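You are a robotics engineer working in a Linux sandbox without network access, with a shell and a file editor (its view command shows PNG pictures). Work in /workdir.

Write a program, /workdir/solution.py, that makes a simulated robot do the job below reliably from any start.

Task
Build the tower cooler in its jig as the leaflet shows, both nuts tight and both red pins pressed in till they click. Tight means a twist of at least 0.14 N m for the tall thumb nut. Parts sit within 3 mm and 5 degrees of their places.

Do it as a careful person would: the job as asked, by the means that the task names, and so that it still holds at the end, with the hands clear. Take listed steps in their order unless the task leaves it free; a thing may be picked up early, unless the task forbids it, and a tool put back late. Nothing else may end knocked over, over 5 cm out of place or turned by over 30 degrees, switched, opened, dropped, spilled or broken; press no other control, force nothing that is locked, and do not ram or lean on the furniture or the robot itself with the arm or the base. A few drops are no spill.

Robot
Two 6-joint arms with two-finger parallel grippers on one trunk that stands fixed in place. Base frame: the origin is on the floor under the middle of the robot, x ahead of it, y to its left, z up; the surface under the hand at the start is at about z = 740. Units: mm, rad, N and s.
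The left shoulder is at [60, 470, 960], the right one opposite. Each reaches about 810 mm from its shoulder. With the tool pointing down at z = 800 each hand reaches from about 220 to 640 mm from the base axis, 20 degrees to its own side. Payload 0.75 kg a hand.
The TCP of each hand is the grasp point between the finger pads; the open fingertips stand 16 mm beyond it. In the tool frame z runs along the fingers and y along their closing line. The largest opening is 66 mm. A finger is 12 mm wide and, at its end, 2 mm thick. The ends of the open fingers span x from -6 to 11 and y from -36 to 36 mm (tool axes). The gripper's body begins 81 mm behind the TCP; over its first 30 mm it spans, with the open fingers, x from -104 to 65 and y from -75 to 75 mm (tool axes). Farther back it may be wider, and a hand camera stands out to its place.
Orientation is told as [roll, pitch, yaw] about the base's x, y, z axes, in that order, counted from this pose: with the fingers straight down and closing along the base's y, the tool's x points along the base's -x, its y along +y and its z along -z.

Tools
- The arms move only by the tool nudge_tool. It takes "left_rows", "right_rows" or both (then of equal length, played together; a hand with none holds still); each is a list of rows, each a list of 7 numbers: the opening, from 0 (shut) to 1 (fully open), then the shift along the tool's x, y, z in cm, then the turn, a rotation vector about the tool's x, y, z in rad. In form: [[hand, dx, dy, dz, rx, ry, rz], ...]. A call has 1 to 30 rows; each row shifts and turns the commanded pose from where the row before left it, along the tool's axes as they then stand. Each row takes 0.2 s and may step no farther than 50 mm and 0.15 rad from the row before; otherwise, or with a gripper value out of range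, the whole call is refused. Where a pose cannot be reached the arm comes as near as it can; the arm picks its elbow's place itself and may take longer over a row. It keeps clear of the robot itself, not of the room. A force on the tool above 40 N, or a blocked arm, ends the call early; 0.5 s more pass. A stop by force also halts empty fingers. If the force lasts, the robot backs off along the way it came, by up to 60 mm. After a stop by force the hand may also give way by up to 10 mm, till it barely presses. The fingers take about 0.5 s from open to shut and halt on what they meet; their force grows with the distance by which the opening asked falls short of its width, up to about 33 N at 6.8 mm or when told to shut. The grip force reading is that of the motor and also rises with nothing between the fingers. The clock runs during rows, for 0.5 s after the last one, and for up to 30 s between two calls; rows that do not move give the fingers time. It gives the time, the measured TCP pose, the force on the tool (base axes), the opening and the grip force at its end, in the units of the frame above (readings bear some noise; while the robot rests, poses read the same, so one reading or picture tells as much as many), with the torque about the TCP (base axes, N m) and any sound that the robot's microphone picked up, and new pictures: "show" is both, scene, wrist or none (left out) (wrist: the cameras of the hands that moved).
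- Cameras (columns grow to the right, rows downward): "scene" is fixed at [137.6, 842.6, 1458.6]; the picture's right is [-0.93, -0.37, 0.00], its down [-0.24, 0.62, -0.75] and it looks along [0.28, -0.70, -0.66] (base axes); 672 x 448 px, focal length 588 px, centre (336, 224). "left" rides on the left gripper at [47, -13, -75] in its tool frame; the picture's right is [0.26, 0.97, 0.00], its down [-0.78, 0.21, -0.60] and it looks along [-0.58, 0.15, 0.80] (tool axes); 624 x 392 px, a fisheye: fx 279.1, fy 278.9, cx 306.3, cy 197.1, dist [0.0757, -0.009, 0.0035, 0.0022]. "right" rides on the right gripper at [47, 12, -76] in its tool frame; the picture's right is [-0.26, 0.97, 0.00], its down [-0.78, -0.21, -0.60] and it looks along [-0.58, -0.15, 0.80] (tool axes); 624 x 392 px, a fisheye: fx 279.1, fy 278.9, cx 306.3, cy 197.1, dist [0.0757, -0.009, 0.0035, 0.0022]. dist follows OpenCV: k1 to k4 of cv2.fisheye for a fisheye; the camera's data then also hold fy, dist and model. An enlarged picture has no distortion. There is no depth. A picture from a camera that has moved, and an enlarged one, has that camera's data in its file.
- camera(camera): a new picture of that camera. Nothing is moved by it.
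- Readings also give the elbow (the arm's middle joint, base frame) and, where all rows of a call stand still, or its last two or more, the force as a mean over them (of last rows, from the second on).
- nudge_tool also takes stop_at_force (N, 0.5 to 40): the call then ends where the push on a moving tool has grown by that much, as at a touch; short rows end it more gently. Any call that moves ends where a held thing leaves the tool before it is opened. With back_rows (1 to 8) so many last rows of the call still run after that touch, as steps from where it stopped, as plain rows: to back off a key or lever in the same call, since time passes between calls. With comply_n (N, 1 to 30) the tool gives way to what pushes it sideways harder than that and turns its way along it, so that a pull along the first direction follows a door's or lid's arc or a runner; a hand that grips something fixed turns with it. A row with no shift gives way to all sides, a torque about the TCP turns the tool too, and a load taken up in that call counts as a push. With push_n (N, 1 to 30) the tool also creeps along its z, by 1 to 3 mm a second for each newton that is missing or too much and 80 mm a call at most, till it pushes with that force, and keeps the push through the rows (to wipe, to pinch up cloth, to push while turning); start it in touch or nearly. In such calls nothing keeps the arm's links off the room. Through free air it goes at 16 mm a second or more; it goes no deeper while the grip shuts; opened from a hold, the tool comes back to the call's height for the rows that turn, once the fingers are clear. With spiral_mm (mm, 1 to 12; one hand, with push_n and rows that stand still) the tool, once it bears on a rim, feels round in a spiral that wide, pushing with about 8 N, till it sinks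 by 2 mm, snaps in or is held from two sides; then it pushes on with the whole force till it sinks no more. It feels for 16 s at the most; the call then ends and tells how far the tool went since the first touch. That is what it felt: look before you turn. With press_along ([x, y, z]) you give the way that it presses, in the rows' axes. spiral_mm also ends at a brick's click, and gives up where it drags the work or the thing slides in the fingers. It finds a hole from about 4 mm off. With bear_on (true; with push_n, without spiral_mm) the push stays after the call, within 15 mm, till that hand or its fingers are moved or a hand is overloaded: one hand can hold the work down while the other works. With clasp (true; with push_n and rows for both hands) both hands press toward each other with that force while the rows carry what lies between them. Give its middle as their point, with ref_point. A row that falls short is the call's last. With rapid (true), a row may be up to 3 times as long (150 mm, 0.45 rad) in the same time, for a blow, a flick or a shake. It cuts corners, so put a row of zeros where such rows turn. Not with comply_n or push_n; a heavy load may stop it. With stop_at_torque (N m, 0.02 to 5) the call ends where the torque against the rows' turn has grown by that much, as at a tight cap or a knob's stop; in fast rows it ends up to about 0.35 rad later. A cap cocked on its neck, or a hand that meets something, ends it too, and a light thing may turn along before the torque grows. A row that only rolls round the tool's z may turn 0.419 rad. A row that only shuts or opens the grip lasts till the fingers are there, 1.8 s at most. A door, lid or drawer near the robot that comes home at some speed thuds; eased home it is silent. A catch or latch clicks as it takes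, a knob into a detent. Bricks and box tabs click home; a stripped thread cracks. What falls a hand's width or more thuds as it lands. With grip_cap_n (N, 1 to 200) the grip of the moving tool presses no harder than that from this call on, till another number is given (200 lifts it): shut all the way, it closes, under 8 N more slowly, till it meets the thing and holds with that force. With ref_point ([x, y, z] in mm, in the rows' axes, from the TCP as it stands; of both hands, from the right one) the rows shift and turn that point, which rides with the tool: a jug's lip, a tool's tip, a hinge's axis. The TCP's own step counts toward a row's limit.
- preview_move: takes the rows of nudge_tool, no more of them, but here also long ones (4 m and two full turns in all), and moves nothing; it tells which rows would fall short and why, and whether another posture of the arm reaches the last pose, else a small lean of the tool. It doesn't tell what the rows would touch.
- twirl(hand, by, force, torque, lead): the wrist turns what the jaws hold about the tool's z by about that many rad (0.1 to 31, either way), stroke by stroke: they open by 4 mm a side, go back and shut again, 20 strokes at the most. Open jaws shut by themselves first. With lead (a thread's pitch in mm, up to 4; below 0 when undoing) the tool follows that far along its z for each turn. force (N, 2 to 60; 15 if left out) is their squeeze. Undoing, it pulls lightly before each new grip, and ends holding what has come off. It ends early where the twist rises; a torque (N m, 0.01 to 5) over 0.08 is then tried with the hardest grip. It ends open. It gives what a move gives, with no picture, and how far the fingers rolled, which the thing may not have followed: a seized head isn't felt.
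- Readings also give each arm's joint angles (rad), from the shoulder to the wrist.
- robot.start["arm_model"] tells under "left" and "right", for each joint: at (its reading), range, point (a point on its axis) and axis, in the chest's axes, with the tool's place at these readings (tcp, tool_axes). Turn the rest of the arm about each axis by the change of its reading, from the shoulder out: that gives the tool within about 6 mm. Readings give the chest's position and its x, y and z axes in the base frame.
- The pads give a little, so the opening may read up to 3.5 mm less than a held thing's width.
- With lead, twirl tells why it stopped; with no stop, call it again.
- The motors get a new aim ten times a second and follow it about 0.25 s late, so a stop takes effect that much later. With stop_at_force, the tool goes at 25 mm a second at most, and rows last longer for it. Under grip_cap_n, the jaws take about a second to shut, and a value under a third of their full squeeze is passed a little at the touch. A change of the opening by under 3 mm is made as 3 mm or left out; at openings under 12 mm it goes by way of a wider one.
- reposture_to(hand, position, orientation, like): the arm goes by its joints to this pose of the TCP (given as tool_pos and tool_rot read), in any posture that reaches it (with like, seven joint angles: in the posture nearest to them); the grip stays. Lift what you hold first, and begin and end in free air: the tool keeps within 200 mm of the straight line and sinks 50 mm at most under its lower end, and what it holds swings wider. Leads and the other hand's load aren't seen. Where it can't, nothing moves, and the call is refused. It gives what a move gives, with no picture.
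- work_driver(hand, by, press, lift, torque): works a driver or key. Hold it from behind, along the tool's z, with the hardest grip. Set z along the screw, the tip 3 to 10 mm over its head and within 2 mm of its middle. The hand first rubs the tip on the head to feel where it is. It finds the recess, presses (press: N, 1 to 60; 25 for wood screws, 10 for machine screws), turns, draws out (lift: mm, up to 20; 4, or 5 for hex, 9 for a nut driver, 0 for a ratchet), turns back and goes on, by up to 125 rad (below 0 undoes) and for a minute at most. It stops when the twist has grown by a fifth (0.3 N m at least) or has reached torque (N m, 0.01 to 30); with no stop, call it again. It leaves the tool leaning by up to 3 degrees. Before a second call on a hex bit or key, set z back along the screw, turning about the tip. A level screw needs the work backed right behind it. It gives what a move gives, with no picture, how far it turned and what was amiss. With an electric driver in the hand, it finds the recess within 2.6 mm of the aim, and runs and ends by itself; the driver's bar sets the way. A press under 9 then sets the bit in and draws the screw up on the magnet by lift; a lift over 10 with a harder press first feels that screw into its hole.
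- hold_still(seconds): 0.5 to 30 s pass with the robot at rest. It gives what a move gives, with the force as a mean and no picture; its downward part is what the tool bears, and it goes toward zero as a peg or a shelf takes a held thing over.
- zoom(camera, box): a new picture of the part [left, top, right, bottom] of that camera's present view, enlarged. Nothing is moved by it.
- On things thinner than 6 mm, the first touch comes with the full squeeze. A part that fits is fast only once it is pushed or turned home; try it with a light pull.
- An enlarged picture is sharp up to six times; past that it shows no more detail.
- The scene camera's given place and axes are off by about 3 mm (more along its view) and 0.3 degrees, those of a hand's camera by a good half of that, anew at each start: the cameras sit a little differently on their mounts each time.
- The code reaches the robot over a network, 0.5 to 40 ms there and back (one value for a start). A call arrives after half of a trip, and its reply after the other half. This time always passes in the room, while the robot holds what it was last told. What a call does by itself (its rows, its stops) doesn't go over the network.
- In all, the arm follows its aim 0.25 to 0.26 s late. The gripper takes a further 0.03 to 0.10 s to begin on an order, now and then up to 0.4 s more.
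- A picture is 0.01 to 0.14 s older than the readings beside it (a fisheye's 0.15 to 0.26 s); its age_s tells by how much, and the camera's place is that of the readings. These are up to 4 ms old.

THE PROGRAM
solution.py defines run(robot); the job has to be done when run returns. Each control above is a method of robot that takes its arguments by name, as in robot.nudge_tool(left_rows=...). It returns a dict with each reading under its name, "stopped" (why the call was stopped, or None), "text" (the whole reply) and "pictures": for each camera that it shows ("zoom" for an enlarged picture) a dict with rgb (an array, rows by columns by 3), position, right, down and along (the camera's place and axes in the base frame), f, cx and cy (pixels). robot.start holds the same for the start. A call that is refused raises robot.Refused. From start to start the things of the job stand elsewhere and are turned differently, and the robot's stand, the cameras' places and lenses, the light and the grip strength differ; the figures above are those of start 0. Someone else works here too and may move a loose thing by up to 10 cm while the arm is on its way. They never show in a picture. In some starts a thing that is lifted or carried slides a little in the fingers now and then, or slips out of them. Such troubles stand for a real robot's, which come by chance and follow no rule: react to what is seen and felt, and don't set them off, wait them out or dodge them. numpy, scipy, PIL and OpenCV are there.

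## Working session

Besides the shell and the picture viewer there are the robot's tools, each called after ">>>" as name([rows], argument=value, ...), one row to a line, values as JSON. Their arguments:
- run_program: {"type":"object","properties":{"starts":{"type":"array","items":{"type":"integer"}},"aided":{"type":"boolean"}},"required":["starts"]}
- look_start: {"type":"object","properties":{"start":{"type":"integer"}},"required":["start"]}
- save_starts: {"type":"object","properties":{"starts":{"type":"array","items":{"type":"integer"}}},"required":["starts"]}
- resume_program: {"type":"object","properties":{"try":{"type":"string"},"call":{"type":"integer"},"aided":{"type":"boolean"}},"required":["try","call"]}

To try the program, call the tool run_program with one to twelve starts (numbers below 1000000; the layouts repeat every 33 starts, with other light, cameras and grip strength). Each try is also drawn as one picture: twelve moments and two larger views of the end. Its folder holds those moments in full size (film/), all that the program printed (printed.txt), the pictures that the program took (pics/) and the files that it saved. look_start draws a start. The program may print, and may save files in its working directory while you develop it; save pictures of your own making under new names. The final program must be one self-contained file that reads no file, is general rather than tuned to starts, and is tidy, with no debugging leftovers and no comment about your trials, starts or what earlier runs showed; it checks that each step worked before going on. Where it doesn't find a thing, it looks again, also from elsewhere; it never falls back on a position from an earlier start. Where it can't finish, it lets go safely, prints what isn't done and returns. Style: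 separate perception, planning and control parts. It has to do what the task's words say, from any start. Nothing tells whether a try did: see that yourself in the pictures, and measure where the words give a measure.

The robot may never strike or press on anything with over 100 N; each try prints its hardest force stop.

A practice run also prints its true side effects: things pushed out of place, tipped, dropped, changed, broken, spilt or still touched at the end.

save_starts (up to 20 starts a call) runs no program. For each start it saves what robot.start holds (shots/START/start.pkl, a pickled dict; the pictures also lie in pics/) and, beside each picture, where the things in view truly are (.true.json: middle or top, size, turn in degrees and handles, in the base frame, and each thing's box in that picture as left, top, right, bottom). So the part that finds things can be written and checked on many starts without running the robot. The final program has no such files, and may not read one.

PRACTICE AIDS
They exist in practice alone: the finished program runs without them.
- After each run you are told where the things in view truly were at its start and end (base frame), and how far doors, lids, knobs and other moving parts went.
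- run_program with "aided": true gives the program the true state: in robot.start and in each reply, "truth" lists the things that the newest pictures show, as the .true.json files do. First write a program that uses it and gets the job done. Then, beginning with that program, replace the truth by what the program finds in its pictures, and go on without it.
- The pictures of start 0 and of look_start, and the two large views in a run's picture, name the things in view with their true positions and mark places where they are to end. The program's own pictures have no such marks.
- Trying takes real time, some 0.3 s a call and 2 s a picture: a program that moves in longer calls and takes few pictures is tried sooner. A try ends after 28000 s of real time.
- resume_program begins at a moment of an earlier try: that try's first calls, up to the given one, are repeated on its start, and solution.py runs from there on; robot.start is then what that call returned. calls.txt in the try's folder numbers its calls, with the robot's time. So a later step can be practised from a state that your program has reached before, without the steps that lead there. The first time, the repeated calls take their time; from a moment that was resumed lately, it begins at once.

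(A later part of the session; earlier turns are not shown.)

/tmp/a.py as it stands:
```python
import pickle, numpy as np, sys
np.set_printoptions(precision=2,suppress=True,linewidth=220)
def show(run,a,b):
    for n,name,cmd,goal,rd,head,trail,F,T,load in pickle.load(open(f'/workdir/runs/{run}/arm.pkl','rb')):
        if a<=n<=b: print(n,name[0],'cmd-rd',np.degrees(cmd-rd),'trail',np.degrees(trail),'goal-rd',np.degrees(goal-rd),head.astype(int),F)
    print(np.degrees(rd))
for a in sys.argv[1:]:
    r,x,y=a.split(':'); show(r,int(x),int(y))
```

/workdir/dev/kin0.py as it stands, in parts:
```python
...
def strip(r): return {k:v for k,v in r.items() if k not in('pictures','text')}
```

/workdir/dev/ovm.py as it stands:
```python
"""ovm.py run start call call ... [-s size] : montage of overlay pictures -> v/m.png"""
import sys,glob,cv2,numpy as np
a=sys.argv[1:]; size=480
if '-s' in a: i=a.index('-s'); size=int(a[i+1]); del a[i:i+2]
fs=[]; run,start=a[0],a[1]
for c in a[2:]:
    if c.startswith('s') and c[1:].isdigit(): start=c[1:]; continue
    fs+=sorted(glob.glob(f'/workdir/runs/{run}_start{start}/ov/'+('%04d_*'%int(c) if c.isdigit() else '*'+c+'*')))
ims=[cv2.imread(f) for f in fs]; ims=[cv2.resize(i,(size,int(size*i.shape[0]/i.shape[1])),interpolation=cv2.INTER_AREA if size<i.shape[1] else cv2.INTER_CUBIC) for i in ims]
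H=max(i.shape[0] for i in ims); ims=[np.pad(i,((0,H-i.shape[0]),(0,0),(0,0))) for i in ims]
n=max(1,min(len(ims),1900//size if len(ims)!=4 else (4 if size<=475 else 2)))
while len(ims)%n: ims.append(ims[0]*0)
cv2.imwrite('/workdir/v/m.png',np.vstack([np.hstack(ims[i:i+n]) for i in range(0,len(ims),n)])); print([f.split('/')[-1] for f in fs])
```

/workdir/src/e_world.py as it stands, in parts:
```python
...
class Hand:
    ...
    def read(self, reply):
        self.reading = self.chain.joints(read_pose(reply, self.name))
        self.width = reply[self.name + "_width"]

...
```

View /workdir/v/m.png

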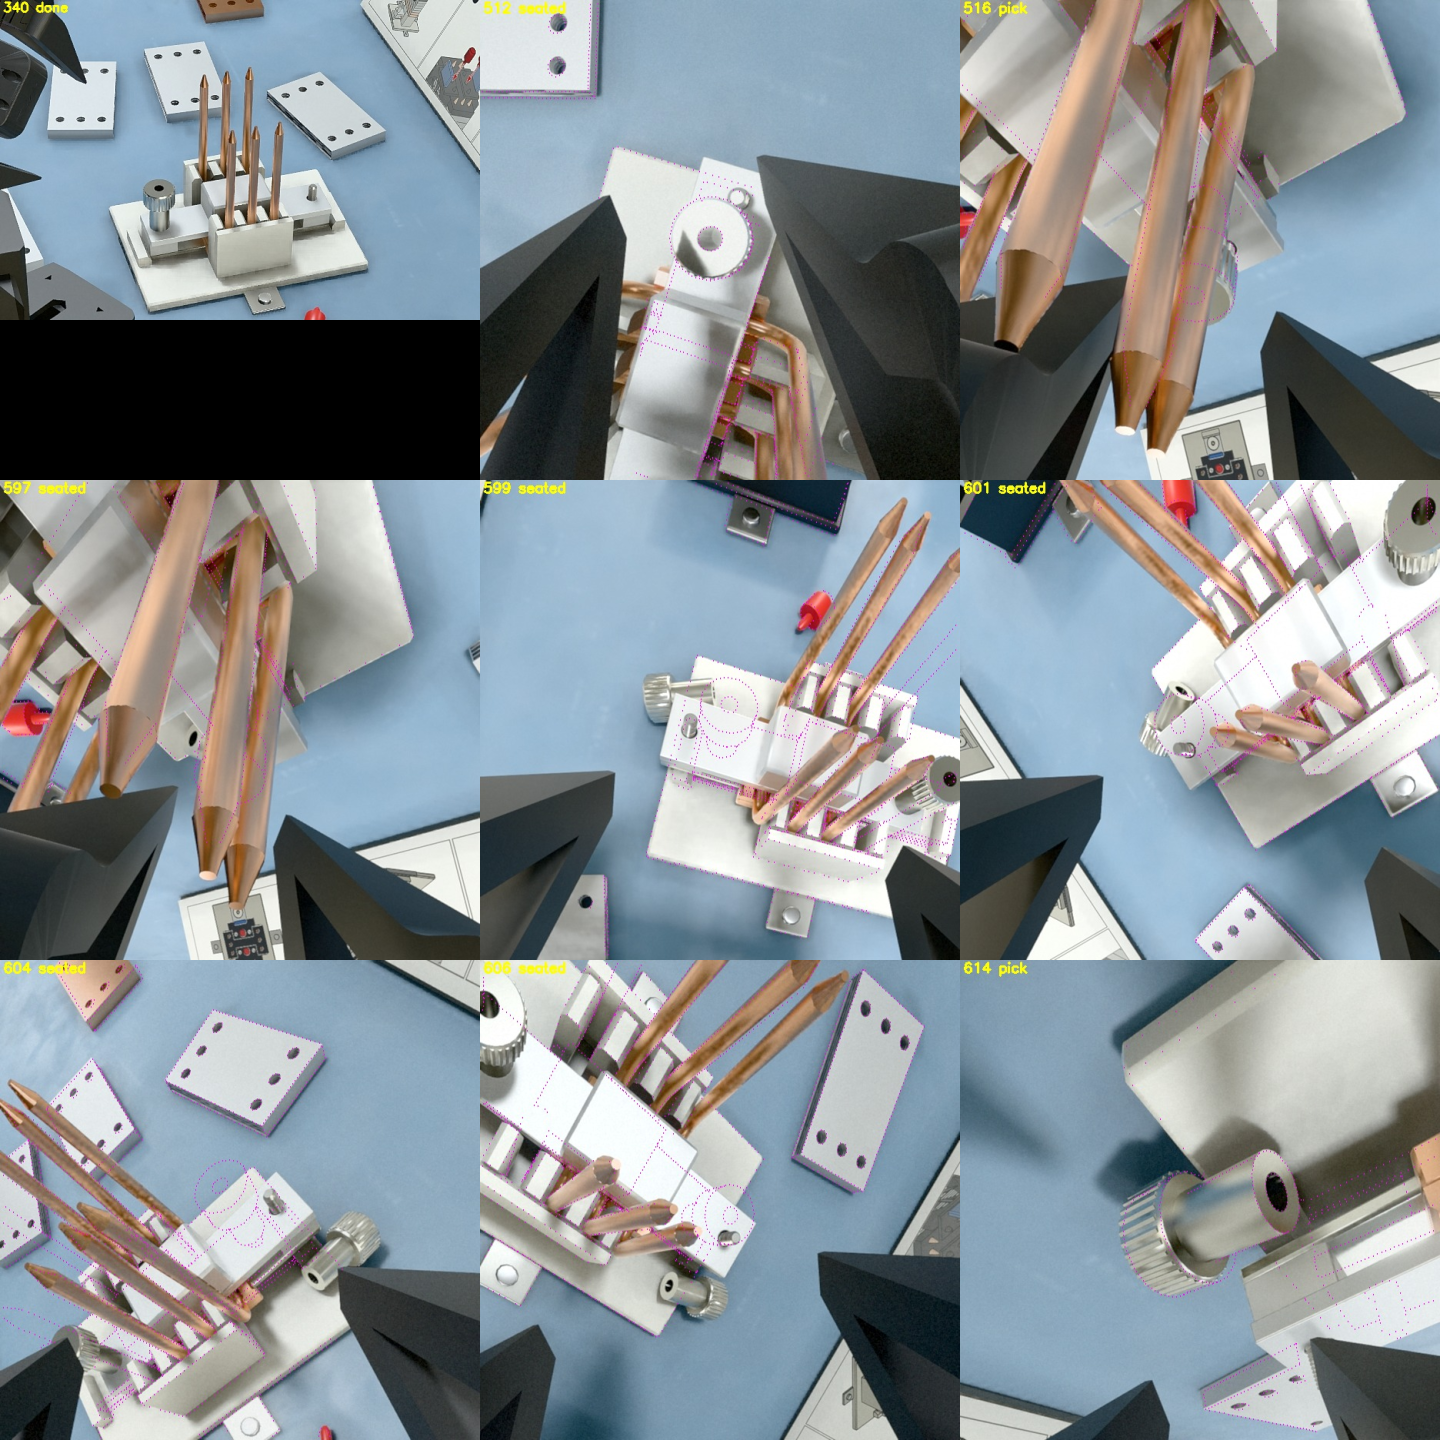

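```bash
cd /workdir; sed -n 444,502p runs/038_start214/log.txt | cut -c1-170; python3 /tmp/a.py 038_start214:398:420 | cut -c1-230; python3 dev/ovm.py 038 214 387 391 403 494 498 509 -s 480
```

```text
[374 564] MOVE thumb nut [389.95 -84.28 756.3 ] left direct 17.3 lean 31.0 31.0
[378 578] second opinion 0.43 None
[378 578] pick fit thumb nut 0.43 355 [ 1.3 -1.4 -0.  -0.  -0.   2.1]
[380 581]   eased [-1.    1.46 -0.15] 0.6
[381 581]   eased [-0.15  0.09 -0.62] 0.8
[382 582]   eased [-0.52  0.94 -0.13] 1.0
[383 583]   eased [-0.23 -0.39 -0.17] 0.8
[384 584] gripped 20.9 30.3 [ 0.5  0.3  0.2 -0.  -0.1  0. ]
[387 588] load fit 0.56 167 [ 2.   0.  -1.6  1.  -1.9 -0.3]
[387 588] jig fit 0.56 151 [509.74   4.59 740.08]
[387 588]   guide 0.69 121 [-0.15  0.34  0.22]
[389 590]   eased [-2.72  0.98 -6.81] 0.3
[389 590]   at [-3.02  1.44 15.63] [ 0.32  0.67 -0.14] [ 3.2 -2.2  0.3] 20.9
[390 591]   eased [-1.32 -0.04 -1.64] 1.3
[390 591]   at [-1.52  0.09 15.83] [-0.02  0.31  0.17] [ 1.3 -1.9  1.3] 20.9
[391 591] load fit 0.59 155 [ 0.2  0.  -0.5  0.3 -0.1  0.2]
[391 591] jig fit 0.5 147 [509.75   4.57 740.08]
[391 591]   guide 0.55 103 [-0.25  0.41  0.21]
[392 592]   eased [-0.99  0.75 -0.07] 0.7
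[392 592]   at [-1.28  0.96 13.38] [-0.    0.46  0.3 ] [-1.8  2.2  0.7] 20.9
[393 593]   eased [-0.31  0.93 -2.27] 1.0
[393 593]   at [-0.54  1.21  8.19] [0.15 0.47 0.14] [-5.6  5.   1. ] 20.9
[394 594]   eased [ 0.79 -0.72 -0.7 ] 0.5
[394 594]   at [ 0.83 -0.73  8.8 ] [ 0.01 -0.05  0.03] [ 2.  -2.1  0.5] 20.9
[395 594]   eased [ 0.28 -0.24 -2.4 ] 0.2
[395 594]   at [ 0.25 -0.21  6.3 ] [0.   0.06 0.02] [ 2.6 -2.7  0.2] 20.9
[396 595]   eased [ 0.59 -0.87  1.69] 0.3
[396 595]   at [ 0.7  -1.02  5.92] [-0.09 -0.24  0.06] [ 2.4 -1.3  0.3] 20.9
[397 596]   eased [ 0.26 -1.02  1.67] 0.1
[397 596]   at [ 0.32 -1.25  1.4 ] [-0.19 -0.23 -0.13] [ 2.3 -1.8  0.1] 20.9
[398 597]   eased [ 0.14 -0.2  -0.31] 8.1
[398 597]   at [ 0.38 -0.5  -3.56] [-0.18 -0.48  0.05] [ 2.5 -2.6  8.1] 20.9
[401 600]   eased [ -4.89   2.64 -10.22] -3.2
[401 600]   at [-5.71  3.28 12.16] [0.12 1.36 0.03] [-0.2 -1.2 -3.2] 20.7
[402 600]   eased [-4.76  1.55 -4.61] -5.2
[402 600]   at [-5.63  2.28 12.76] [ 0.22  1.47 -0.13] [-13.   11.1  -5.2] 20.6
[403 600] widely 0.58 0.67
[403 600] load fit 0.67 156 [ 3.8 -0.3 -2.7  0.6 -6.8  2.1]
[403 600] jig fit 0.44 158 [509.57   4.68 740.07]
[403 600]   guide 0.33 96 [-0.23  0.36  0.2 ]
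[404 602]   eased [-3.68 -1.02 10.82] -6.7
[404 602]   at [-2.05 -2.73 24.54] [-0.8  -2.76 -0.1 ] [ 11.8 -12.6  -6.7] 20.7
[405 602]   eased [-11.19  -0.36  24.56] -4.6
[405 602]   at [-10.7   -1.32  35.13] [-0.69 -1.2  -0.76] [-14.4   9.4  -4.6] 20.5
[406 604]   eased [ 0.01  1.45 25.86] 5.5
[406 604]   at [ 1.87 -0.65 35.65] [-1.03 -3.25 -0.19] [-0.2 -0.1  5.5] 20.6
[407 604]   eased [ 3.03  2.91 16.29] 14.8
[407 604]   at [ 5.24  0.93 25.31] [-0.71 -3.49  0.  ] [ 8.3 -9.1 14.8] 20.6
[408 606] TROUBLE Mishap('the thumb nut would not go into its seat') 
[411 607] widely 0.39 0.46
[411 607] load fit 0.46 219 [-2.  -0.1 -4.8 -0.1 -0.8  0.8]
[414 620]   eased [ -1.21   3.86 -10.42] 1.8
[415 620]   eased [-0.29  3.37 -7.94] 0.5
[416 621]   eased [ 0.89  0.59 -2.77] 0.7
[417 622]   eased [-0.35  0.88 -4.45] 2.2
[418 623]   eased [-0.16  0.57 -2.65] 2.6
[420 625] MOVE thumb nut [554.86 100.67 756.3 ] left direct 22.7 lean 31.0 31.0
[422 629] blob [269. 558.] 380 thumb nut 0.65 0.66 [535. 128.]
[422 629] second opinion 0.06 (0.66, np.float64(180.0), 38)
398 l cmd-rd [-0.07 -0.34 -0.87  0.01  0.47 -0.37] trail [-0.07 -0.78  0.22 -0.14 -0.65 -0.03] goal-rd [ 0.    0.44 -1.09  0.15  1.13 -0.34] [ 1  1  1 -1 -1  1] [2.5, -2.6, 8.1]
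399 l cmd-rd [-0.19 -4.9  -1.51 -0.27  0.12 -0.31] trail [-0.07 -3.46 -0.73 -0.19  0.07  0.  ] goal-rd [-0.12 -1.44 -0.78 -0.08  0.05 -0.31] [ 1 -1 -1  1  1 -1] [1.5, -2.7, -9.1]
400 l cmd-rd [-0.15 -1.13 -2.7  -0.06  1.79 -0.54] trail [-0.07 -0.76  0.19 -0.14 -0.53 -0.02] goal-rd [-0.08 -0.37 -2.89  0.08  2.32 -0.52] [ 1  1  1 -1 -1  1] [12.7, -11.4, -0.8]
401 l cmd-rd [-0.2  -0.86 -2.7  -0.28  0.69 -0.42] trail [-0.12 -0.89 -1.09 -0.1   0.49 -0.28] goal-rd [-0.09  0.03 -1.6  -0.18  0.2  -0.14] [ 1  1  1 -1 -1  1] [-0.2, -1.2, -3.2]
402 l cmd-rd [-0.31 -1.03 -1.92 -0.53 -0.64 -0.07] trail [-0.16 -0.88 -1.8  -0.19  0.55 -0.34] goal-rd [-0.15 -0.15 -0.12 -0.34 -1.19  0.28] [ 1  1  1 -1 -1  1] [-13.0, 11.1, -5.2]
404 l cmd-rd [-0.39  1.37 -3.42  0.09  3.54 -0.82] trail [-0.1  -0.76 -0.67 -0.15  0.1  -0.04] goal-rd [-0.29  2.13 -2.75  0.24  3.43 -0.78] [-1  1 -1  1  1 -1] [11.8, -12.6, -6.7]
405 l cmd-rd [-0.83  2.91 -3.23 -0.45 -0.31 -0.  ] trail [-0.26 -0.02 -1.91 -0.03 -0.06 -0.19] goal-rd [-0.58  2.93 -1.32 -0.42 -0.25  0.19] [-1  1 -1  1 -1  1] [-14.4, 9.4, -4.6]
406 l cmd-rd [-0.41  3.88 -4.03 -0.42  1.91 -0.04] trail [-0.57  1.01 -2.5  -0.24 -0.17 -0.1 ] goal-rd [ 0.16  2.88 -1.53 -0.18  2.08  0.05] [-1  1 -1  1 -1  1] [-0.2, -0.1, 5.5]
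407 l cmd-rd [-0.16  4.78 -6.41  0.05  4.77 -0.32] trail [-0.48  2.01 -3.19 -0.24  0.76 -0.07] goal-rd [ 0.33  2.77 -3.22  0.29  4.01 -0.25] [-1  1 -1 -1 -1  1] [8.3, -9.1, 14.8]
408 l cmd-rd [-0.47 -2.93 -1.45 -0.53  1.54 -0.29] trail [-0.48 -3.38 -1.07 -0.32  1.25 -0.41] goal-rd [ 0.01  0.45 -0.37 -0.2   0.29  0.13] [-1 -1  1  1  1 -1] [5.5, -8.8, -4.9]
410 l cmd-rd [-0.43 -4.44 -1.3  -0.25  0.14 -0.19] trail [-0.48 -3.37 -2.62 -0.32  1.12 -0.41] goal-rd [ 0.06 -1.07  1.32  0.06 -0.98  0.22] [-1 -1 -1  1  1 -1] [0.4, -2.4, -8.0]
412 l cmd-rd [ -3.64   1.14  18.23   6.93 -17.91 105.58] trail [-0.33  1.2  -0.44 -0.07 -0.06 -0.15] goal-rd [ -3.32  -0.06  18.67   7.   -17.85 105.73] [-1  1  1  1 -1 -1] [8.5, -6.8, 0.0]
413 l cmd-rd [-0.02 -0.1  -0.41 -0.06 -0.38  0.12] trail [-0.33  1.2  -0.44 -0.07 -0.06 -0.15] goal-rd [ 0.31 -1.29  0.03  0.01 -0.32  0.27] [-1  1  1  1 -1 -1] [1.3, -0.9, 0.9]
414 l cmd-rd [ 0.09 -0.36 -0.12 -0.02 -0.78  0.19] trail [-0.16  0.73 -0.43 -0.06 -0.2  -0.02] goal-rd [ 0.25 -1.09  0.31  0.04 -0.57  0.2 ] [-1  1  1  1 -1 -1] [-0.9, 0.9, 1.8]
415 l cmd-rd [ 0.24 -0.41 -0.29 -0.09 -0.48  0.36] trail [-0.02  0.34 -0.29 -0.04 -0.45  0.08] goal-rd [ 0.26 -0.75  0.   -0.05 -0.03  0.28] [-1  1  1  1 -1 -1] [-2.0, 0.6, 0.5]
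416 l cmd-rd [ 0.18 -0.22 -0.29  0.03 -0.06  0.29] trail [ 0.12  0.08 -0.29 -0.06 -0.45  0.22] goal-rd [ 0.05 -0.3  -0.    0.1   0.39  0.07] [-1  1  1  1 -1 -1] [2.2, -1.0, 0.7]
417 l cmd-rd [ 0.13 -0.26 -0.53  0.04  0.04  0.18] trail [ 0.12  0.07 -0.29 -0.06 -0.45  0.21] goal-rd [ 0.01 -0.33 -0.25  0.1   0.49 -0.03] [-1  1  1  1 -1 -1] [-0.5, 0.2, 2.2]
418 l cmd-rd [ 0.12 -0.12 -0.46  0.06 -0.11  0.07] trail [ 0.12  0.07 -0.29 -0.06 -0.44  0.21] goal-rd [-0.01 -0.19 -0.17  0.13  0.33 -0.14] [-1  1  1  1 -1 -1] [-1.6, 0.2, 2.6]
419 l cmd-rd [ 0.15 -0.43 -0.39 -0.33 -0.1   0.21] trail [ 0.12  0.07 -0.29 -0.06 -0.44  0.21] goal-rd [ 0.03 -0.5  -0.1  -0.27  0.34  0.  ] [-1  1  1  1 -1 -1] [-3.5, 2.5, 1.2]
420 l cmd-rd [ 0.07 -2.78 -0.98 -0.17  0.26  0.38] trail [ 0.12 -3.22 -1.31 -0.15  0.28  0.15] goal-rd [-0.06  0.43  0.33 -0.02 -0.02  0.23] [-1 -1 -1 -1  1  1] [-0.2, 0.7, -1.5]
[ -1.14 -30.38 124.16   1.3   86.75  55.85]
['0387_over9.jpg', '0391_over0.jpg', '0403_over1.jpg', '0494_over8.jpg', '0498_over9.jpg', '0509_over0.jpg']
```

View /workdir/v/m.png

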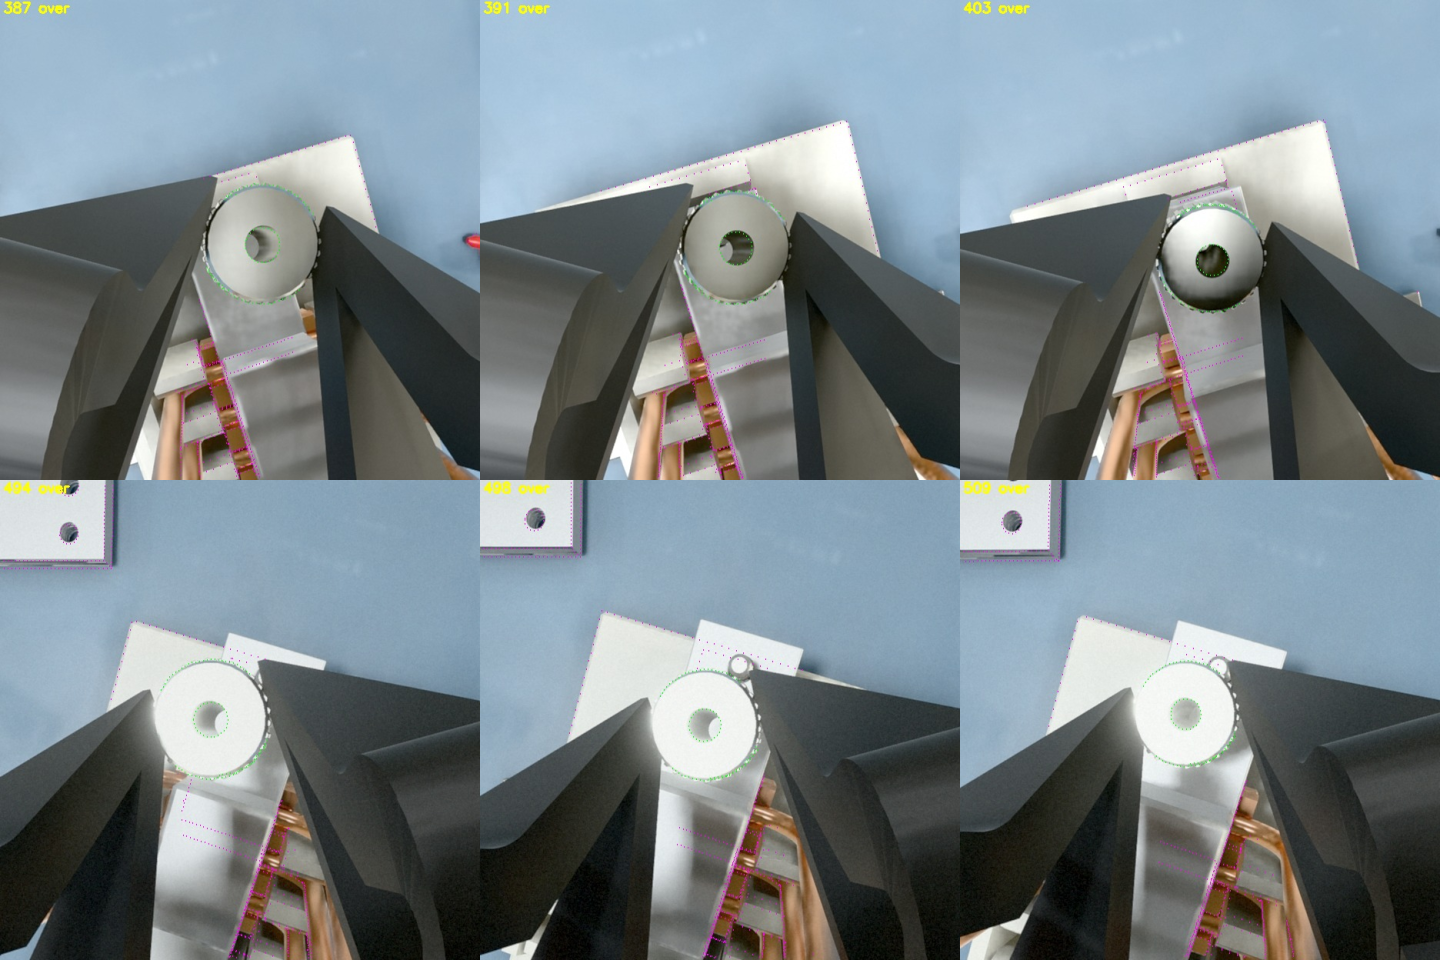

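```bash
cd /workdir; cat > /tmp/d1.py <<'EOF'
import glob,re,numpy as np
num=lambda a:[float(x) for x in re.findall(r'-?\d+\.?\d*(?:e-?\d+)?',a)]
out={}
for f in sorted(glob.glob('/workdir/runs/03[4568]*/log.txt')):
    L=open(f).read().split('\n'); kind=None; at=[]
    def flush(how,i):
        global at
        if at and kind: out.setdefault(kind,[]).append((how,at[-1][:3],at[-1][8],min(a[2] for a in at),len(at),f.split('/')[-2],i))
        at=[]
    for i,l in enumerate(L):
        if 'MOVE' in l: flush('?',i); kind=l.split('MOVE')[1].split('[')[0].strip()
        if '  at ' in l:
            a=num(l.split('  at ')[1])
            if at and a[2]>at[-1][2]+6 and len(at)>3: flush('again',i)
            at.append(a)
        if 'seated fit' in l: flush('in',i)
        if 'TROUBLE' in l: flush('trouble '+l.split('Mishap')[-1][:45],i)
for k in ('thumb nut','red pin'):
    z=np.array([r[1][2] for r in out[k] if r[0]=='in']); print(k,len(z),np.percentile(z,[0,5,25,50,75,95,100]))
    for r in out[k]:
        if r[0]!='in': print('  ',r)
for k in out:
    if k not in('thumb nut','red pin'): print(k,len(out[k]),[ (r[0][:12],r[1][2],r[5]) for r in out[k] if r[0]!='in'])
EOF
python3 /tmp/d1.py
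```

```text
thumb nut 87 [-4.12  -1.893  0.15   0.54   0.81   1.098  1.63 ]
   ('again', [0.39, 2.47, 3.41], 2.8, 3.41, 9, '035_start106', 367)
   ('again', [0.23, 2.41, 5.42], 10.9, 5.28, 13, '036_start100', 306)
   ('again', [-0.06, 2.29, 6.41], 6.7, 6.14, 12, '036_start100', 333)
   ("trouble ('the thumb nut would not go into its seat') ", [1.88, 2.35, 5.66], 5.9, 5.65, 9, '036_start100', 353)
   ('again', [1.97, 0.46, 6.64], 9.0, 6.64, 11, '038_start100', 451)
   ('again', [0.65, 2.93, 6.42], 6.2, 6.42, 9, '038_start115', 275)
   ('again', [0.16, -0.87, -3.61], 6.3, -3.61, 9, '038_start181', 485)
   ('again', [0.38, -0.5, -3.56], 8.1, -3.56, 9, '038_start214', 476)
   ("trouble ('the thumb nut would not go into its seat') ", [5.24, 0.93, 25.31], 14.8, 12.16, 6, '038_start214', 491)
   ('again', [0.3, 1.21, 6.4], 6.8, 6.24, 10, '038_start247', 279)
   ('again', [-1.24, 2.15, 7.13], 6.0, 7.13, 10, '038_start247', 302)
   ("trouble ('the thumb nut would not go into its seat') ", [-1.59, 0.26, 4.69], 6.3, 4.54, 10, '038_start247', 324)
red pin 81 [-2.89 -1.34  0.71  1.01  1.28  1.76  3.36]
   ('again', [-2.74, 0.28, 5.93], 10.6, 5.93, 6, '035_start112', 1134)
   ('again', [1.96, -2.48, 8.18], 5.8, 8.18, 8, '035_start115', 1402)
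   ('again', [0.51, -0.75, 7.9], 9.5, 7.9, 7, '035_start115', 1422)
   ("trouble ('the red pin would not go into its seat') ", [-0.39, -2.24, 8.47], 6.9, 8.47, 7, '035_start115', 1435)
   ('again', [-1.22, 0.5, 6.03], 5.9, 6.03, 10, '036_start133', 1050)
   ('again', [3.26, 0.16, 5.56], 9.3, 5.56, 9, '036_start145', 1293)
   ('again', [1.75, 2.53, 3.56], 6.0, 3.56, 10, '036_start148', 1105)
   ('again', [-1.24, 1.59, 6.65], 6.2, 6.6, 8, '038_start100', 1177)
   ('again', [-0.48, -1.51, 8.64], 9.5, 8.64, 9, '038_start115', 1185)
   ('again', [0.21, 2.74, 5.38], 7.1, 5.38, 10, '038_start115', 1208)
   ('again', [-0.17, -1.0, 9.32], 9.4, 9.32, 12, '038_start115', 1353)
   ('again', [-1.33, 0.34, 7.38], 8.5, 7.34, 10, '038_start115', 1376)
   ("trouble ('the red pin would not go into its seat') ", [1.43, -2.26, 7.87], 7.4, 7.87, 9, '038_start115', 1396)
   ('again', [-0.98, -0.9, 8.44], 6.5, 8.37, 12, '038_start247', 1285)
base 47 [('again', 44.88, '035_start99'), ('again', 57.88, '035_start99'), ("trouble ('th", 92.64, '035_start99')]
heat pipe 136 [('again', 24.69, '034_start81'), ('again', -4.84, '034_start81'), ("trouble ('th", -4.77, '034_start81'), ('again', 29.75, '038_start181')]
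bridge 49 [('again', 6.94, '035_start99'), ('again', 8.48, '035_start99'), ('again', 6.26, '036_start148'), ('again', 6.28, '038_start140'), ('again', 23.73, '038_start151')]
copper pack 85 [('again', 10.03, '034_start70'), ('again', 22.61, '035_start112'), ('again', 31.41, '036_start142')]
aluminium pack 238 [('again', 8.83, '034_start71'), ('again', 4.45, '035_start112'), ('again', 8.79, '035_start115'), ('again', 7.25, '035_start115'), ('again', 7.03, '036_start100'), ('again', 6.83, '036_start100'), ("trouble ('th", 6.9, '036_start100'), ('again', 8.02, '036_start100'), ('again', 8.6, '036_start100'), ("trouble ('th", 7.81, '036_start100'), ('again', 7.7, '036_start100'), ('again', 7.56, '036_start100'), ("trouble ('th", 7.91, '036_start100'), ('again', 7.05, '036_start100'), ('again', 7.43, '036_start100'), ("trouble ('th", 6.96, '036_start100'), ('again', 8.1, '036_start100'), ('again', 7.99, '036_start100'), ("trouble ('th", 8.1, '036_start100'), ('again', 7.32, '036_start100'), ('again', 7.72, '036_start100'), ("trouble ('th", 8.98, '036_start100'), ('again', 7.62, '036_start100'), ('again', 8.34, '036_start100'), ("trouble ('th", 9.16, '036_start100'), ('again', 7.67, '036_start100'), ('again', 7.62, '036_start100'), ("trouble ('th", 7.09, '036_start100'), ('again', 7.5, '036_start100'), ('again', 7.56, '036_start100'), ("trouble ('th", 7.94, '036_start100'), ('again', 7.0, '036_start100'), ('again', 7.21, '036_start100'), ("trouble ('th", 7.19, '036_start100')]
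cover 40 []
fan 87 [('again', 9.13, '034_start69'), ("trouble ('th", 7.06, '034_start69'), ('again', 4.35, '035_start100'), ("trouble ('th", 31.52, '035_start100'), ("trouble ('th", 23.21, '035_start102'), ('again', 5.84, '038_start100'), ("trouble ('th", 24.71, '038_start181')]
```

```bash
cd /workdir; cat > /tmp/d2.py <<'EOF'
import glob,re,numpy as np
for f in sorted(glob.glob('/workdir/runs/0[23][0-9]*/log.txt')):
    L=open(f).read().split('\n'); cur=None
    for l in L:
        w=l.split()
        if ' screw ' in l:
            cur=[] if float(w[5])>16 else None
            if cur is not None: print(f.split('/')[-2],l[:70])
        if cur is not None and ' wrung ' in l: cur.append((w[6-1] if 0 else w[5],w[6],w[7]))
        if cur is not None and ' twists ' in l:
            print('    n',len(cur),' '.join('%s'%c[0][:4] for c in cur[:22]),'|',l.split('twists')[1][:60]); cur=[]
        if cur is not None and 'TROUBLE' in l: print('    ',l[:110])
        if 'CHECKPOINT' in l: cur=None
EOF
python3 /tmp/d2.py | tail -90 | cut -c1-230
```

```text
031_start49 [404 586] screw left 25.0 27.19941176733532
    n 111 0.10 0.06 0.16 0.10 -0.0 0.04 0.07 0.16 0.16 0.09 -0.0 0.03 0.08 0.07 0.18 0.07 0.04 0.13 0.07 0.15 0.15 0.13 |  1.61 0.1 []
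    n 6 0.07 0.03 0.09 0.08 0.08 -0.0 |  1.32 0.1 []
    n 1 0.04 |  1.32 0.1 []
    n 10 0.02 0.13 0.14 0.12 0.12 0.08 0.16 0.09 0.03 -0.0 |  0.79 0.1 []
    n 5 0.14 0.09 0.10 0.15 -0.0 |  0.55 0.11 []
    n 6 0.16 0.08 0.04 0.02 0.07 -0.0 |  0.26 0.1 []
     [740 1013] TROUBLE Mishap('the nut has not become tight') 
031_start49 [745 1018] screw left 25.0 26.143981314314875
    n 4 0.15 0.49 0.13 0.89 |  0.14 0.1 [0.11 0.11]
    n 5 0.03 0.12 0.18 0.32 0.28 |  -0.01 0.1 [0.11 0.11 0.1  0.28 0.23]
034_start71 [371 532] screw left 25.0 20.14405012622818
    n 86 0.01 0.00 0.08 0.00 -0.0 0.02 0.03 0.02 0.04 0.01 0.04 0.03 0.05 0.03 0.03 0.05 -0.0 0.03 0.04 0.03 0.06 0.02 |  1.09 0.04 [0.11]
    n 6 0.26 0.03 0.15 0.14 -0.0 0.20 |  0.88 0.04 [ 0.11  0.28  0.14 -0.14  0.21]
034_start82 [372 560] screw left 25.0 26.02219145472934
    n 22 0.10 0.11 0.18 0.16 0.20 0.18 0.30 0.17 0.21 0.19 0.21 0.10 0.19 0.22 0.20 0.29 0.24 0.42 0.02 0.15 0.13 0.41 |  5.14 0.19 [ 0.07  0.3  -0.05  0.28]
034_start82 [432 654] screw left 25.0 26.011340402066473
    n 15 0.24 0.13 0.30 0.18 0.43 0.37 0.31 0.09 0.16 0.22 0.35 0.28 -0.0 0.04 0.09 |  2.1 0.19 [ 0.23  0.16  0.04  0.2   0.12 -0.12]
035_start105 [347 531] screw left 25.0 19.88254193286835
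    n 93 0.02 -0.0 0.04 0.04 0.05 0.00 0.02 -0.0 0.05 0.07 0.06 0.02 0.01 -0.0 -0.0 0.03 0.01 0.05 0.00 0.00 0.01 0.0 |  0.72 0.04 [0.33 0.33]
035_start112 [374 554] screw left 25.0 17.930178567436972
    n 86 0.03 0.03 -0.0 -0.0 0.02 -0.0 0.03 0.03 0.00 0.00 -0.0 0.04 -0.0 0.00 0.00 -0.0 0.03 -0.0 -0.0 0.00 -0.0 -0.0 |  0.9 0.03 [0.25 0.23]
035_start115 [400 596] screw left 25.0 25.928578459888275
    n 63 0.23 0.19 0.22 0.25 0.18 0.27 0.34 0.19 0.13 0.11 0.01 0.19 0.28 0.18 0.22 0.36 0.37 0.10 0.1 0.10 0.2 0.12 |  3.76 0.22 [ 0.22  0.24 -0.03]
035_start115 [530 771] screw left 25.0 25.922289779228752
    n 94 0.30 0.29 0.27 0.05 0.13 0.14 0.33 0.27 0.27 0.25 0.37 0.20 0.18 0.26 0.32 0.33 0.31 0.08 0.13 0.17 0.39 0.17 |  -1.65 0.24 [-0.    0.12 -0.06  0.15  0.09 -0.09  0.06  0.01
036_start105 [347 507] screw left 25.0 19.871797755859674
    n 88 0.02 0.05 0.03 0.06 0.08 -0.0 -0.0 0.03 0.06 0.03 0.10 -0.0 0.03 0.01 0.02 0.00 0.03 0.00 0.00 0.01 0.03 -0.0 |  0.91 0.02 [0.4  0.26]
036_start115 [376 546] screw left 25.0 26.132882286802168
    n 18 0.03 0.07 0.02 0.05 0.03 0.05 0.03 0.03 0.08 0.01 0.08 0.06 0.07 0.07 -0.0 0.10 0.01 0.14 |  5.29 0.15 [0.11]
    n 18 0.04 0.05 0.04 -0.0 0.11 0.05 0.06 0.04 0.06 0.07 0.01 0.04 0.03 0.09 0.04 0.06 0.08 0.15 |  4.28 0.15 []
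    n 18 0.04 0.07 0.04 0.07 0.10 0.13 0.05 0.04 0.05 0.07 0.06 0.05 0.04 0.07 0.07 0.05 0.01 0.14 |  3.28 0.15 [0.11]
    n 1 0.12 |  3.28 0.15 [0.11 0.11]
    n 1 0.06 |  3.28 0.15 [0.11 0.11 0.11]
    n 1 0.12 |  3.28 0.15 [0.11 0.11 0.11 0.11]
     [577 794] TROUBLE Mishap('the nut has not become tight') 
     [590 822] TROUBLE Misplaced('the thumb nut is not where it was') 
     [655 966] TROUBLE Misplaced('the thumb nut seems to be out of reach') 
     [659 989] TROUBLE Misplaced('the thumb nut seems to be out of reach') 
     [663 1014] TROUBLE Misplaced('the thumb nut seems to be out of reach') 
     [667 1036] TROUBLE Misplaced('the thumb nut seems to be out of reach') 
     [671 1054] TROUBLE Misplaced('the thumb nut seems to be out of reach') 
     [675 1079] TROUBLE Misplaced('the thumb nut seems to be out of reach') 
     [679 1101] TROUBLE Misplaced('the thumb nut seems to be out of reach') 
     [683 1122] TROUBLE Misplaced('the thumb nut seems to be out of reach') 
036_start137 [356 503] screw right 20.0 18.14961862352753
    n 127 0.05 0.11 0.05 0.10 0.09 0.09 0.06 0.10 0.06 0.04 0.15 0.11 0.09 0.08 0.12 0.08 0.05 0.08 0.12 0.03 0.12 0.11 |  0.17 0.11 [0.2  0.23 0.19 0.14 0.1  0.11]
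036_start138 [381 602] screw left 25.0 19.9471095271633
    n 103 0.00 0.02 0.03 0.01 -0.0 0.04 0.03 -0.0 -0.0 -0.0 -0.0 0.08 0.01 0.00 -0.0 0.05 0.02 -0.0 0.02 0.01 0.01 0.02 |  0.41 0.02 [0.19 0.18 0.23 0.07 0.06 0.21]
036_start142 [373 543] screw right 29.999999999999996 18.09052188710115
    n 95 0.10 0.10 0.09 0.10 0.10 0.08 0.13 0.13 0.09 0.09 0.11 0.10 0.12 0.11 0.20 0.17 0.13 0.13 0.17 0.14 0.15 0.13 |  0.32 0.16 [0.13 0.26 0.11 0.29]
036_start145 [416 595] screw left 25.0 17.907346026485786
    n 97 -0.0 -0.0 -0.0 0.02 0.0 0.02 -0.0 0.01 0.00 0.01 -0.0 0.01 0.04 0.00 0.04 -0.0 0.04 -0.0 -0.0 0.03 -0.0 -0.0 |  0.59 0.01 [0.09 0.07 0.23 0.17 0.2  0.21]
036_start148 [434 647] screw left 25.0 26.102903226497222
    n 33 0.27 0.29 0.16 0.05 0.16 0.24 0.11 0.23 0.07 0.11 0.18 0.27 0.20 0.00 0.10 0.16 0.19 0.15 0.26 0.17 0.27 0.30 |  5.09 0.15 [0.19 0.05 0.08 0.02 0.27 0.04 0.15 0.23]
036_start148 [508 755] screw left 25.0 26.085701011559465
    n 6 0.38 0.32 0.37 0.10 0.15 0.20 |  2.44 0.15 [0.22 0.28 0.07]
038_start115 [375 555] screw left 25.0 26.046854295705767 595.2046353839008
    n 15 0.45 0.14 0.27 0.05 0.08 0.14 0.14 0.28 0.36 0.27 0.07 0.11 0.20 0.32 0.10 |  5.77 0.15 [ 0.26  0.15  0.06  0.21 -0.06]
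     [416 618] TROUBLE Mishap('the left arm was stopped: stopped in row 5 (left hand): the force on the tool passed
038_start115 [419 620] screw left 25.0 26.06253016114858 595.3705420620678
    n 0  |  5.77 0.15 [ 0.26  0.15  0.06  0.21 -0.06]
038_start115 [442 654] screw left 25.0 26.04128714084817 595.3447080769022
    n 25 0.31 0.30 0.24 0.12 0.15 0.11 0.19 0.32 0.24 0.30 0.08 0.10 0.17 0.28 0.26 0.07 0.13 0.22 0.22 0.28 -0.0 0.07 |  1.97 0.15 [ 0.12  0.19  0.02  0.17  0.15  0.09  0.09  0.17 
038_start115 [502 739] screw left 25.0 26.034666765932798 595.5126114056466
    n 13 0.31 0.17 0.35 0.21 0.22 0.11 0.19 0.22 0.41 0.31 0.05 0.06 0.23 |  2.09 0.15 [0.08 0.09 0.09 0.32 0.21 0.1 ]
038_start181 [413 610] screw left 25.0 26.01254619153883 594.2779917549518
    n 7 0.47 0.59 0.24 0.13 0.14 0.18 0.36 |  6.03 0.15 [0.55 0.11 0.04 0.27]
     [443 651] TROUBLE Mishap('the left arm was stopped: stopped in row 5 (left hand): the force on the tool passed
038_start181 [446 653] screw left 25.0 26.015749994020624 594.3537173304237
    n 0  |  6.03 0.15 [0.55 0.11 0.04 0.27]
038_start181 [469 687] screw left 25.0 26.00749728940241 594.5225112406071
    n 13 0.22 0.32 0.31 0.27 0.08 0.13 0.13 0.29 0.28 0.07 0.12 0.17 0.39 |  2.21 0.15 [ 0.2   0.15 -0.02  0.18  0.16  0.03  0.31]
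038_start181 [509 747] screw left 25.0 25.992588928861796 594.5347978453741
    n 23 0.07 0.35 0.21 0.04 0.15 0.15 0.28 0.23 0.10 0.16 0.22 0.21 0.17 0.10 0.14 0.17 0.35 0.34 0.29 0.07 0.02 0.14 |  1.88 0.15 [ 0.24  0.18 -0.01  0.23]
038_start214 [514 800] screw left 25.0 26.082341273876448 595.0712253112956
    n 32 0.19 0.06 0.08 0.13 0.14 0.13 0.11 0.04 -0.0 0.1 0.15 0.15 0.19 0.16 0.08 0.17 -0.0 0.10 0.17 0.04 0.06 0.05 |  4.58 0.09 [0.11]
     [594 937] TROUBLE Mishap('the left arm was stopped: stopped in row 5 (left hand): the force on the tool passed
     [606 959] TROUBLE Misplaced('the thumb nut is not where it was') 
     [783 1286] TROUBLE Misplaced('the thumb nut seems to be out of reach') 
     [789 1294] TROUBLE ValueError('max() iterable argument is empty') Traceback (most recent call last):
     [805 1324] TROUBLE Misplaced('the thumb nut seems to be out of reach') 
     [810 1336] TROUBLE Misplaced('the thumb nut seems to be out of reach') 
     [814 1344] TROUBLE Misplaced('the thumb nut seems to be out of reach') 
038_start247 [434 643] screw left 25.0 26.07737418710182 594.9336991512259
    n 3 0.29 0.60 0.55 |  6.12 0.15 [0.57 0.51]
038_start247 [458 687] screw left 25.0 26.044277593943978 594.7368520476372
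    n 12 0.26 0.23 0.26 0.14 0.15 0.15 0.26 0.48 0.08 0.09 0.11 0.34 |  2.35 0.15 [ 0.11  0.14  0.    0.14  0.41 -0.05  0.24]
038_start247 [498 747] screw left 25.0 26.03934912247106 594.819893790019
    n 18 0.36 0.23 0.17 0.01 0.14 0.15 0.32 0.29 0.30 0.11 0.15 0.20 0.33 0.26 0.03 0.10 0.23 0.32 |  2.11 0.15 [0.18 0.2  0.06 0.23 0.14 0.11 0.22]
```

```bash
cd /workdir; grep -n "def rolls_about" -A26 src/f_plan.py; grep -n "class Room" -A62 src/f_plan.py
```

```text
418:def rolls_about(room, chain, axis, need):
419-    """The longest run of free tool poses that roll about the axis with the closing line nearly level."""
420-    tools = axis @ ROLLS
421-    angles, best = chain.joints(tools), []
422-    able = np.isfinite(chain.strain(tools)) & (np.abs(tools[:, 2, 1]) < np.sin(rad(10)))
423-    free = [ok and room.clearance(chain, q, NUT_HEAD + 5, 4) > need for ok, q in zip(able, angles)]
424-    for first in np.flatnonzero(free):
425-        run, after = [first], (first + 1) % len(ROLLS)
426-        while len(run) < 34 and free[after] and (angles[after, 5] - angles[run[-1], 5]) * chain.side > 0:
427-            run, after = run + [after], (after + 1) % len(ROLLS)
428-        best = max(best, run, key=len)
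429-    return tools[best]
430-
431-
432-def best_stroke(world, nut, foot):
433-    """The hand and the tool's poses for a long roll that turns the nut, with as little lean as reach allows.
434-
435-    A deep grip well within reach is tried first, then ever tighter ones."""
436-    room, best = Room(world, [nut], spare=-1.5), (0.0, None, None)
437-    for height, reach, need, enough in ((25.5, 580, 2, 11), (29.5, 587, 2, 4), (29.5, 587, 1, 3),
438-                                        (30, 593, 1, 3), (31, 597, -0.5, 0)):
439-        for hand, side in itertools.product(world.hands, rad(np.arange(0, 360, 6))):
440-            axes = np.array([pose(rot_z(side) @ rot_y(lean) @ POINTING_DOWN, foot + height * UP)
441-                             for lean in rad(np.arange(40))])
442-            axes = axes @ shift(z=4 - FINGER_TIP)
443-            within = np.flatnonzero(hand.chain.span(axes) < reach)
444-            if len(within) and (within[0] or not side):
20:class Room:
21-    """The space that the things leave free as they stand now, above the given floor."""
22-
23-    def __init__(self, world, apart=(), floor=TABLE, spare=2.0, more=()):
24-        self.clouds = [carry(thing.where(), thing.shape.cloud) for thing in world.things
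25-                       if thing not in apart and not isinstance(thing.parent, Hand)] + list(more)
26-        self.lows = np.reshape([cloud.min(0) for cloud in self.clouds], (-1, 3))
27-        self.highs = np.reshape([cloud.max(0) for cloud in self.clouds], (-1, 3))
28-        self.floor, self.spare = floor, spare
29-
30-    def distance(self, shape, W, limit, floor_spare=0.0):
31-        corners = carry(W, shape.corners)
32-        low, high = corners.min(0), corners.max(0)
33-        least = min(limit, low[2] - self.floor + floor_spare)
34-        for index in np.flatnonzero((self.lows < high + limit).all(1) & (self.highs > low - limit).all(1)):
35-            cloud = self.clouds[index]
36-            cloud = cloud[((cloud > low - limit) & (cloud < high + limit)).all(1)]
37-            if len(cloud) and least > -3:
38-                least = min(least, shape.distance(carry(inv(W), cloud), max(least, 0.1)))
39-        return least
40-
41-    def highest(self, spot, reach):
42-        """The height of the highest thing near the spot."""
43-        return max((height_near(cloud, spot, reach) for cloud in self.clouds), default=TABLE)
44-
45-    def clearance(self, chain, q, opening, limit=8.0, load=None):
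46-        """The room round the arm; the farther a link is from the fingers, the more it needs."""
47-        forearm, T, _, _ = chain.links(q)
48-        bodies = [(shape, T @ U, 0.0, 3.0) for shape, U in fingers_at(opening)]
49-        bodies += [(PALM, T, self.spare, 0.0), (FOREARM, forearm, 10.0, 0.0)]
50-        limit = TRUNK.distance(carry(chain.pose(q - chain.offset.value), HAND_CLOUD), limit + 2) - 2
51-        if load is not None:
52-            bodies.append((load.shape, T @ load.T, 0.0, 0.0))
53-            limit = TRUNK.distance(carry(T @ load.T, load.shape.corners), limit)
54-        for shape, W, spare, floor_spare in bodies:
55-            limit = min(limit, self.distance(shape, W, limit + spare, floor_spare) - spare)
56-            if limit < -2:
57-                break
58-        return limit
59-
60-
61-def neighbours(world, thing, within):
62-    """The loose parts that come so near the thing."""
63-    cloud = carry(thing.where(), thing.shape.cloud)
64-    return [other for other in world.things if other is not thing and other.parent is None and other.kind in PARTS
65-            and other.shape.distance(carry(inv(other.T), cloud), within) < within]
66-
67-
68-def is_covered(world, thing):
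69-    """Whether a loose part lies on the thing."""
70-    room = Room(world, set(world.things) - set(neighbours(world, thing, 4)), floor=0)
71-    return any(room.distance(thing.shape, shift(z=rise) @ thing.where(), 1) < -1.5 for rise in (5, 10, 16))
72-
73-
74-def steepness(way):
75-    """The cost of looking at something from this way, when a view from straight above is best."""
76-    return (np.arccos(min(way[2], 1)) / 0.4) ** 2
77-
78-
79-def slant(way, best=rad(25)):
80-    """The same, when a view from aside is best."""
81-    return ((np.arccos(min(way[2], 1)) - best) / 0.25) ** 2
82-
```

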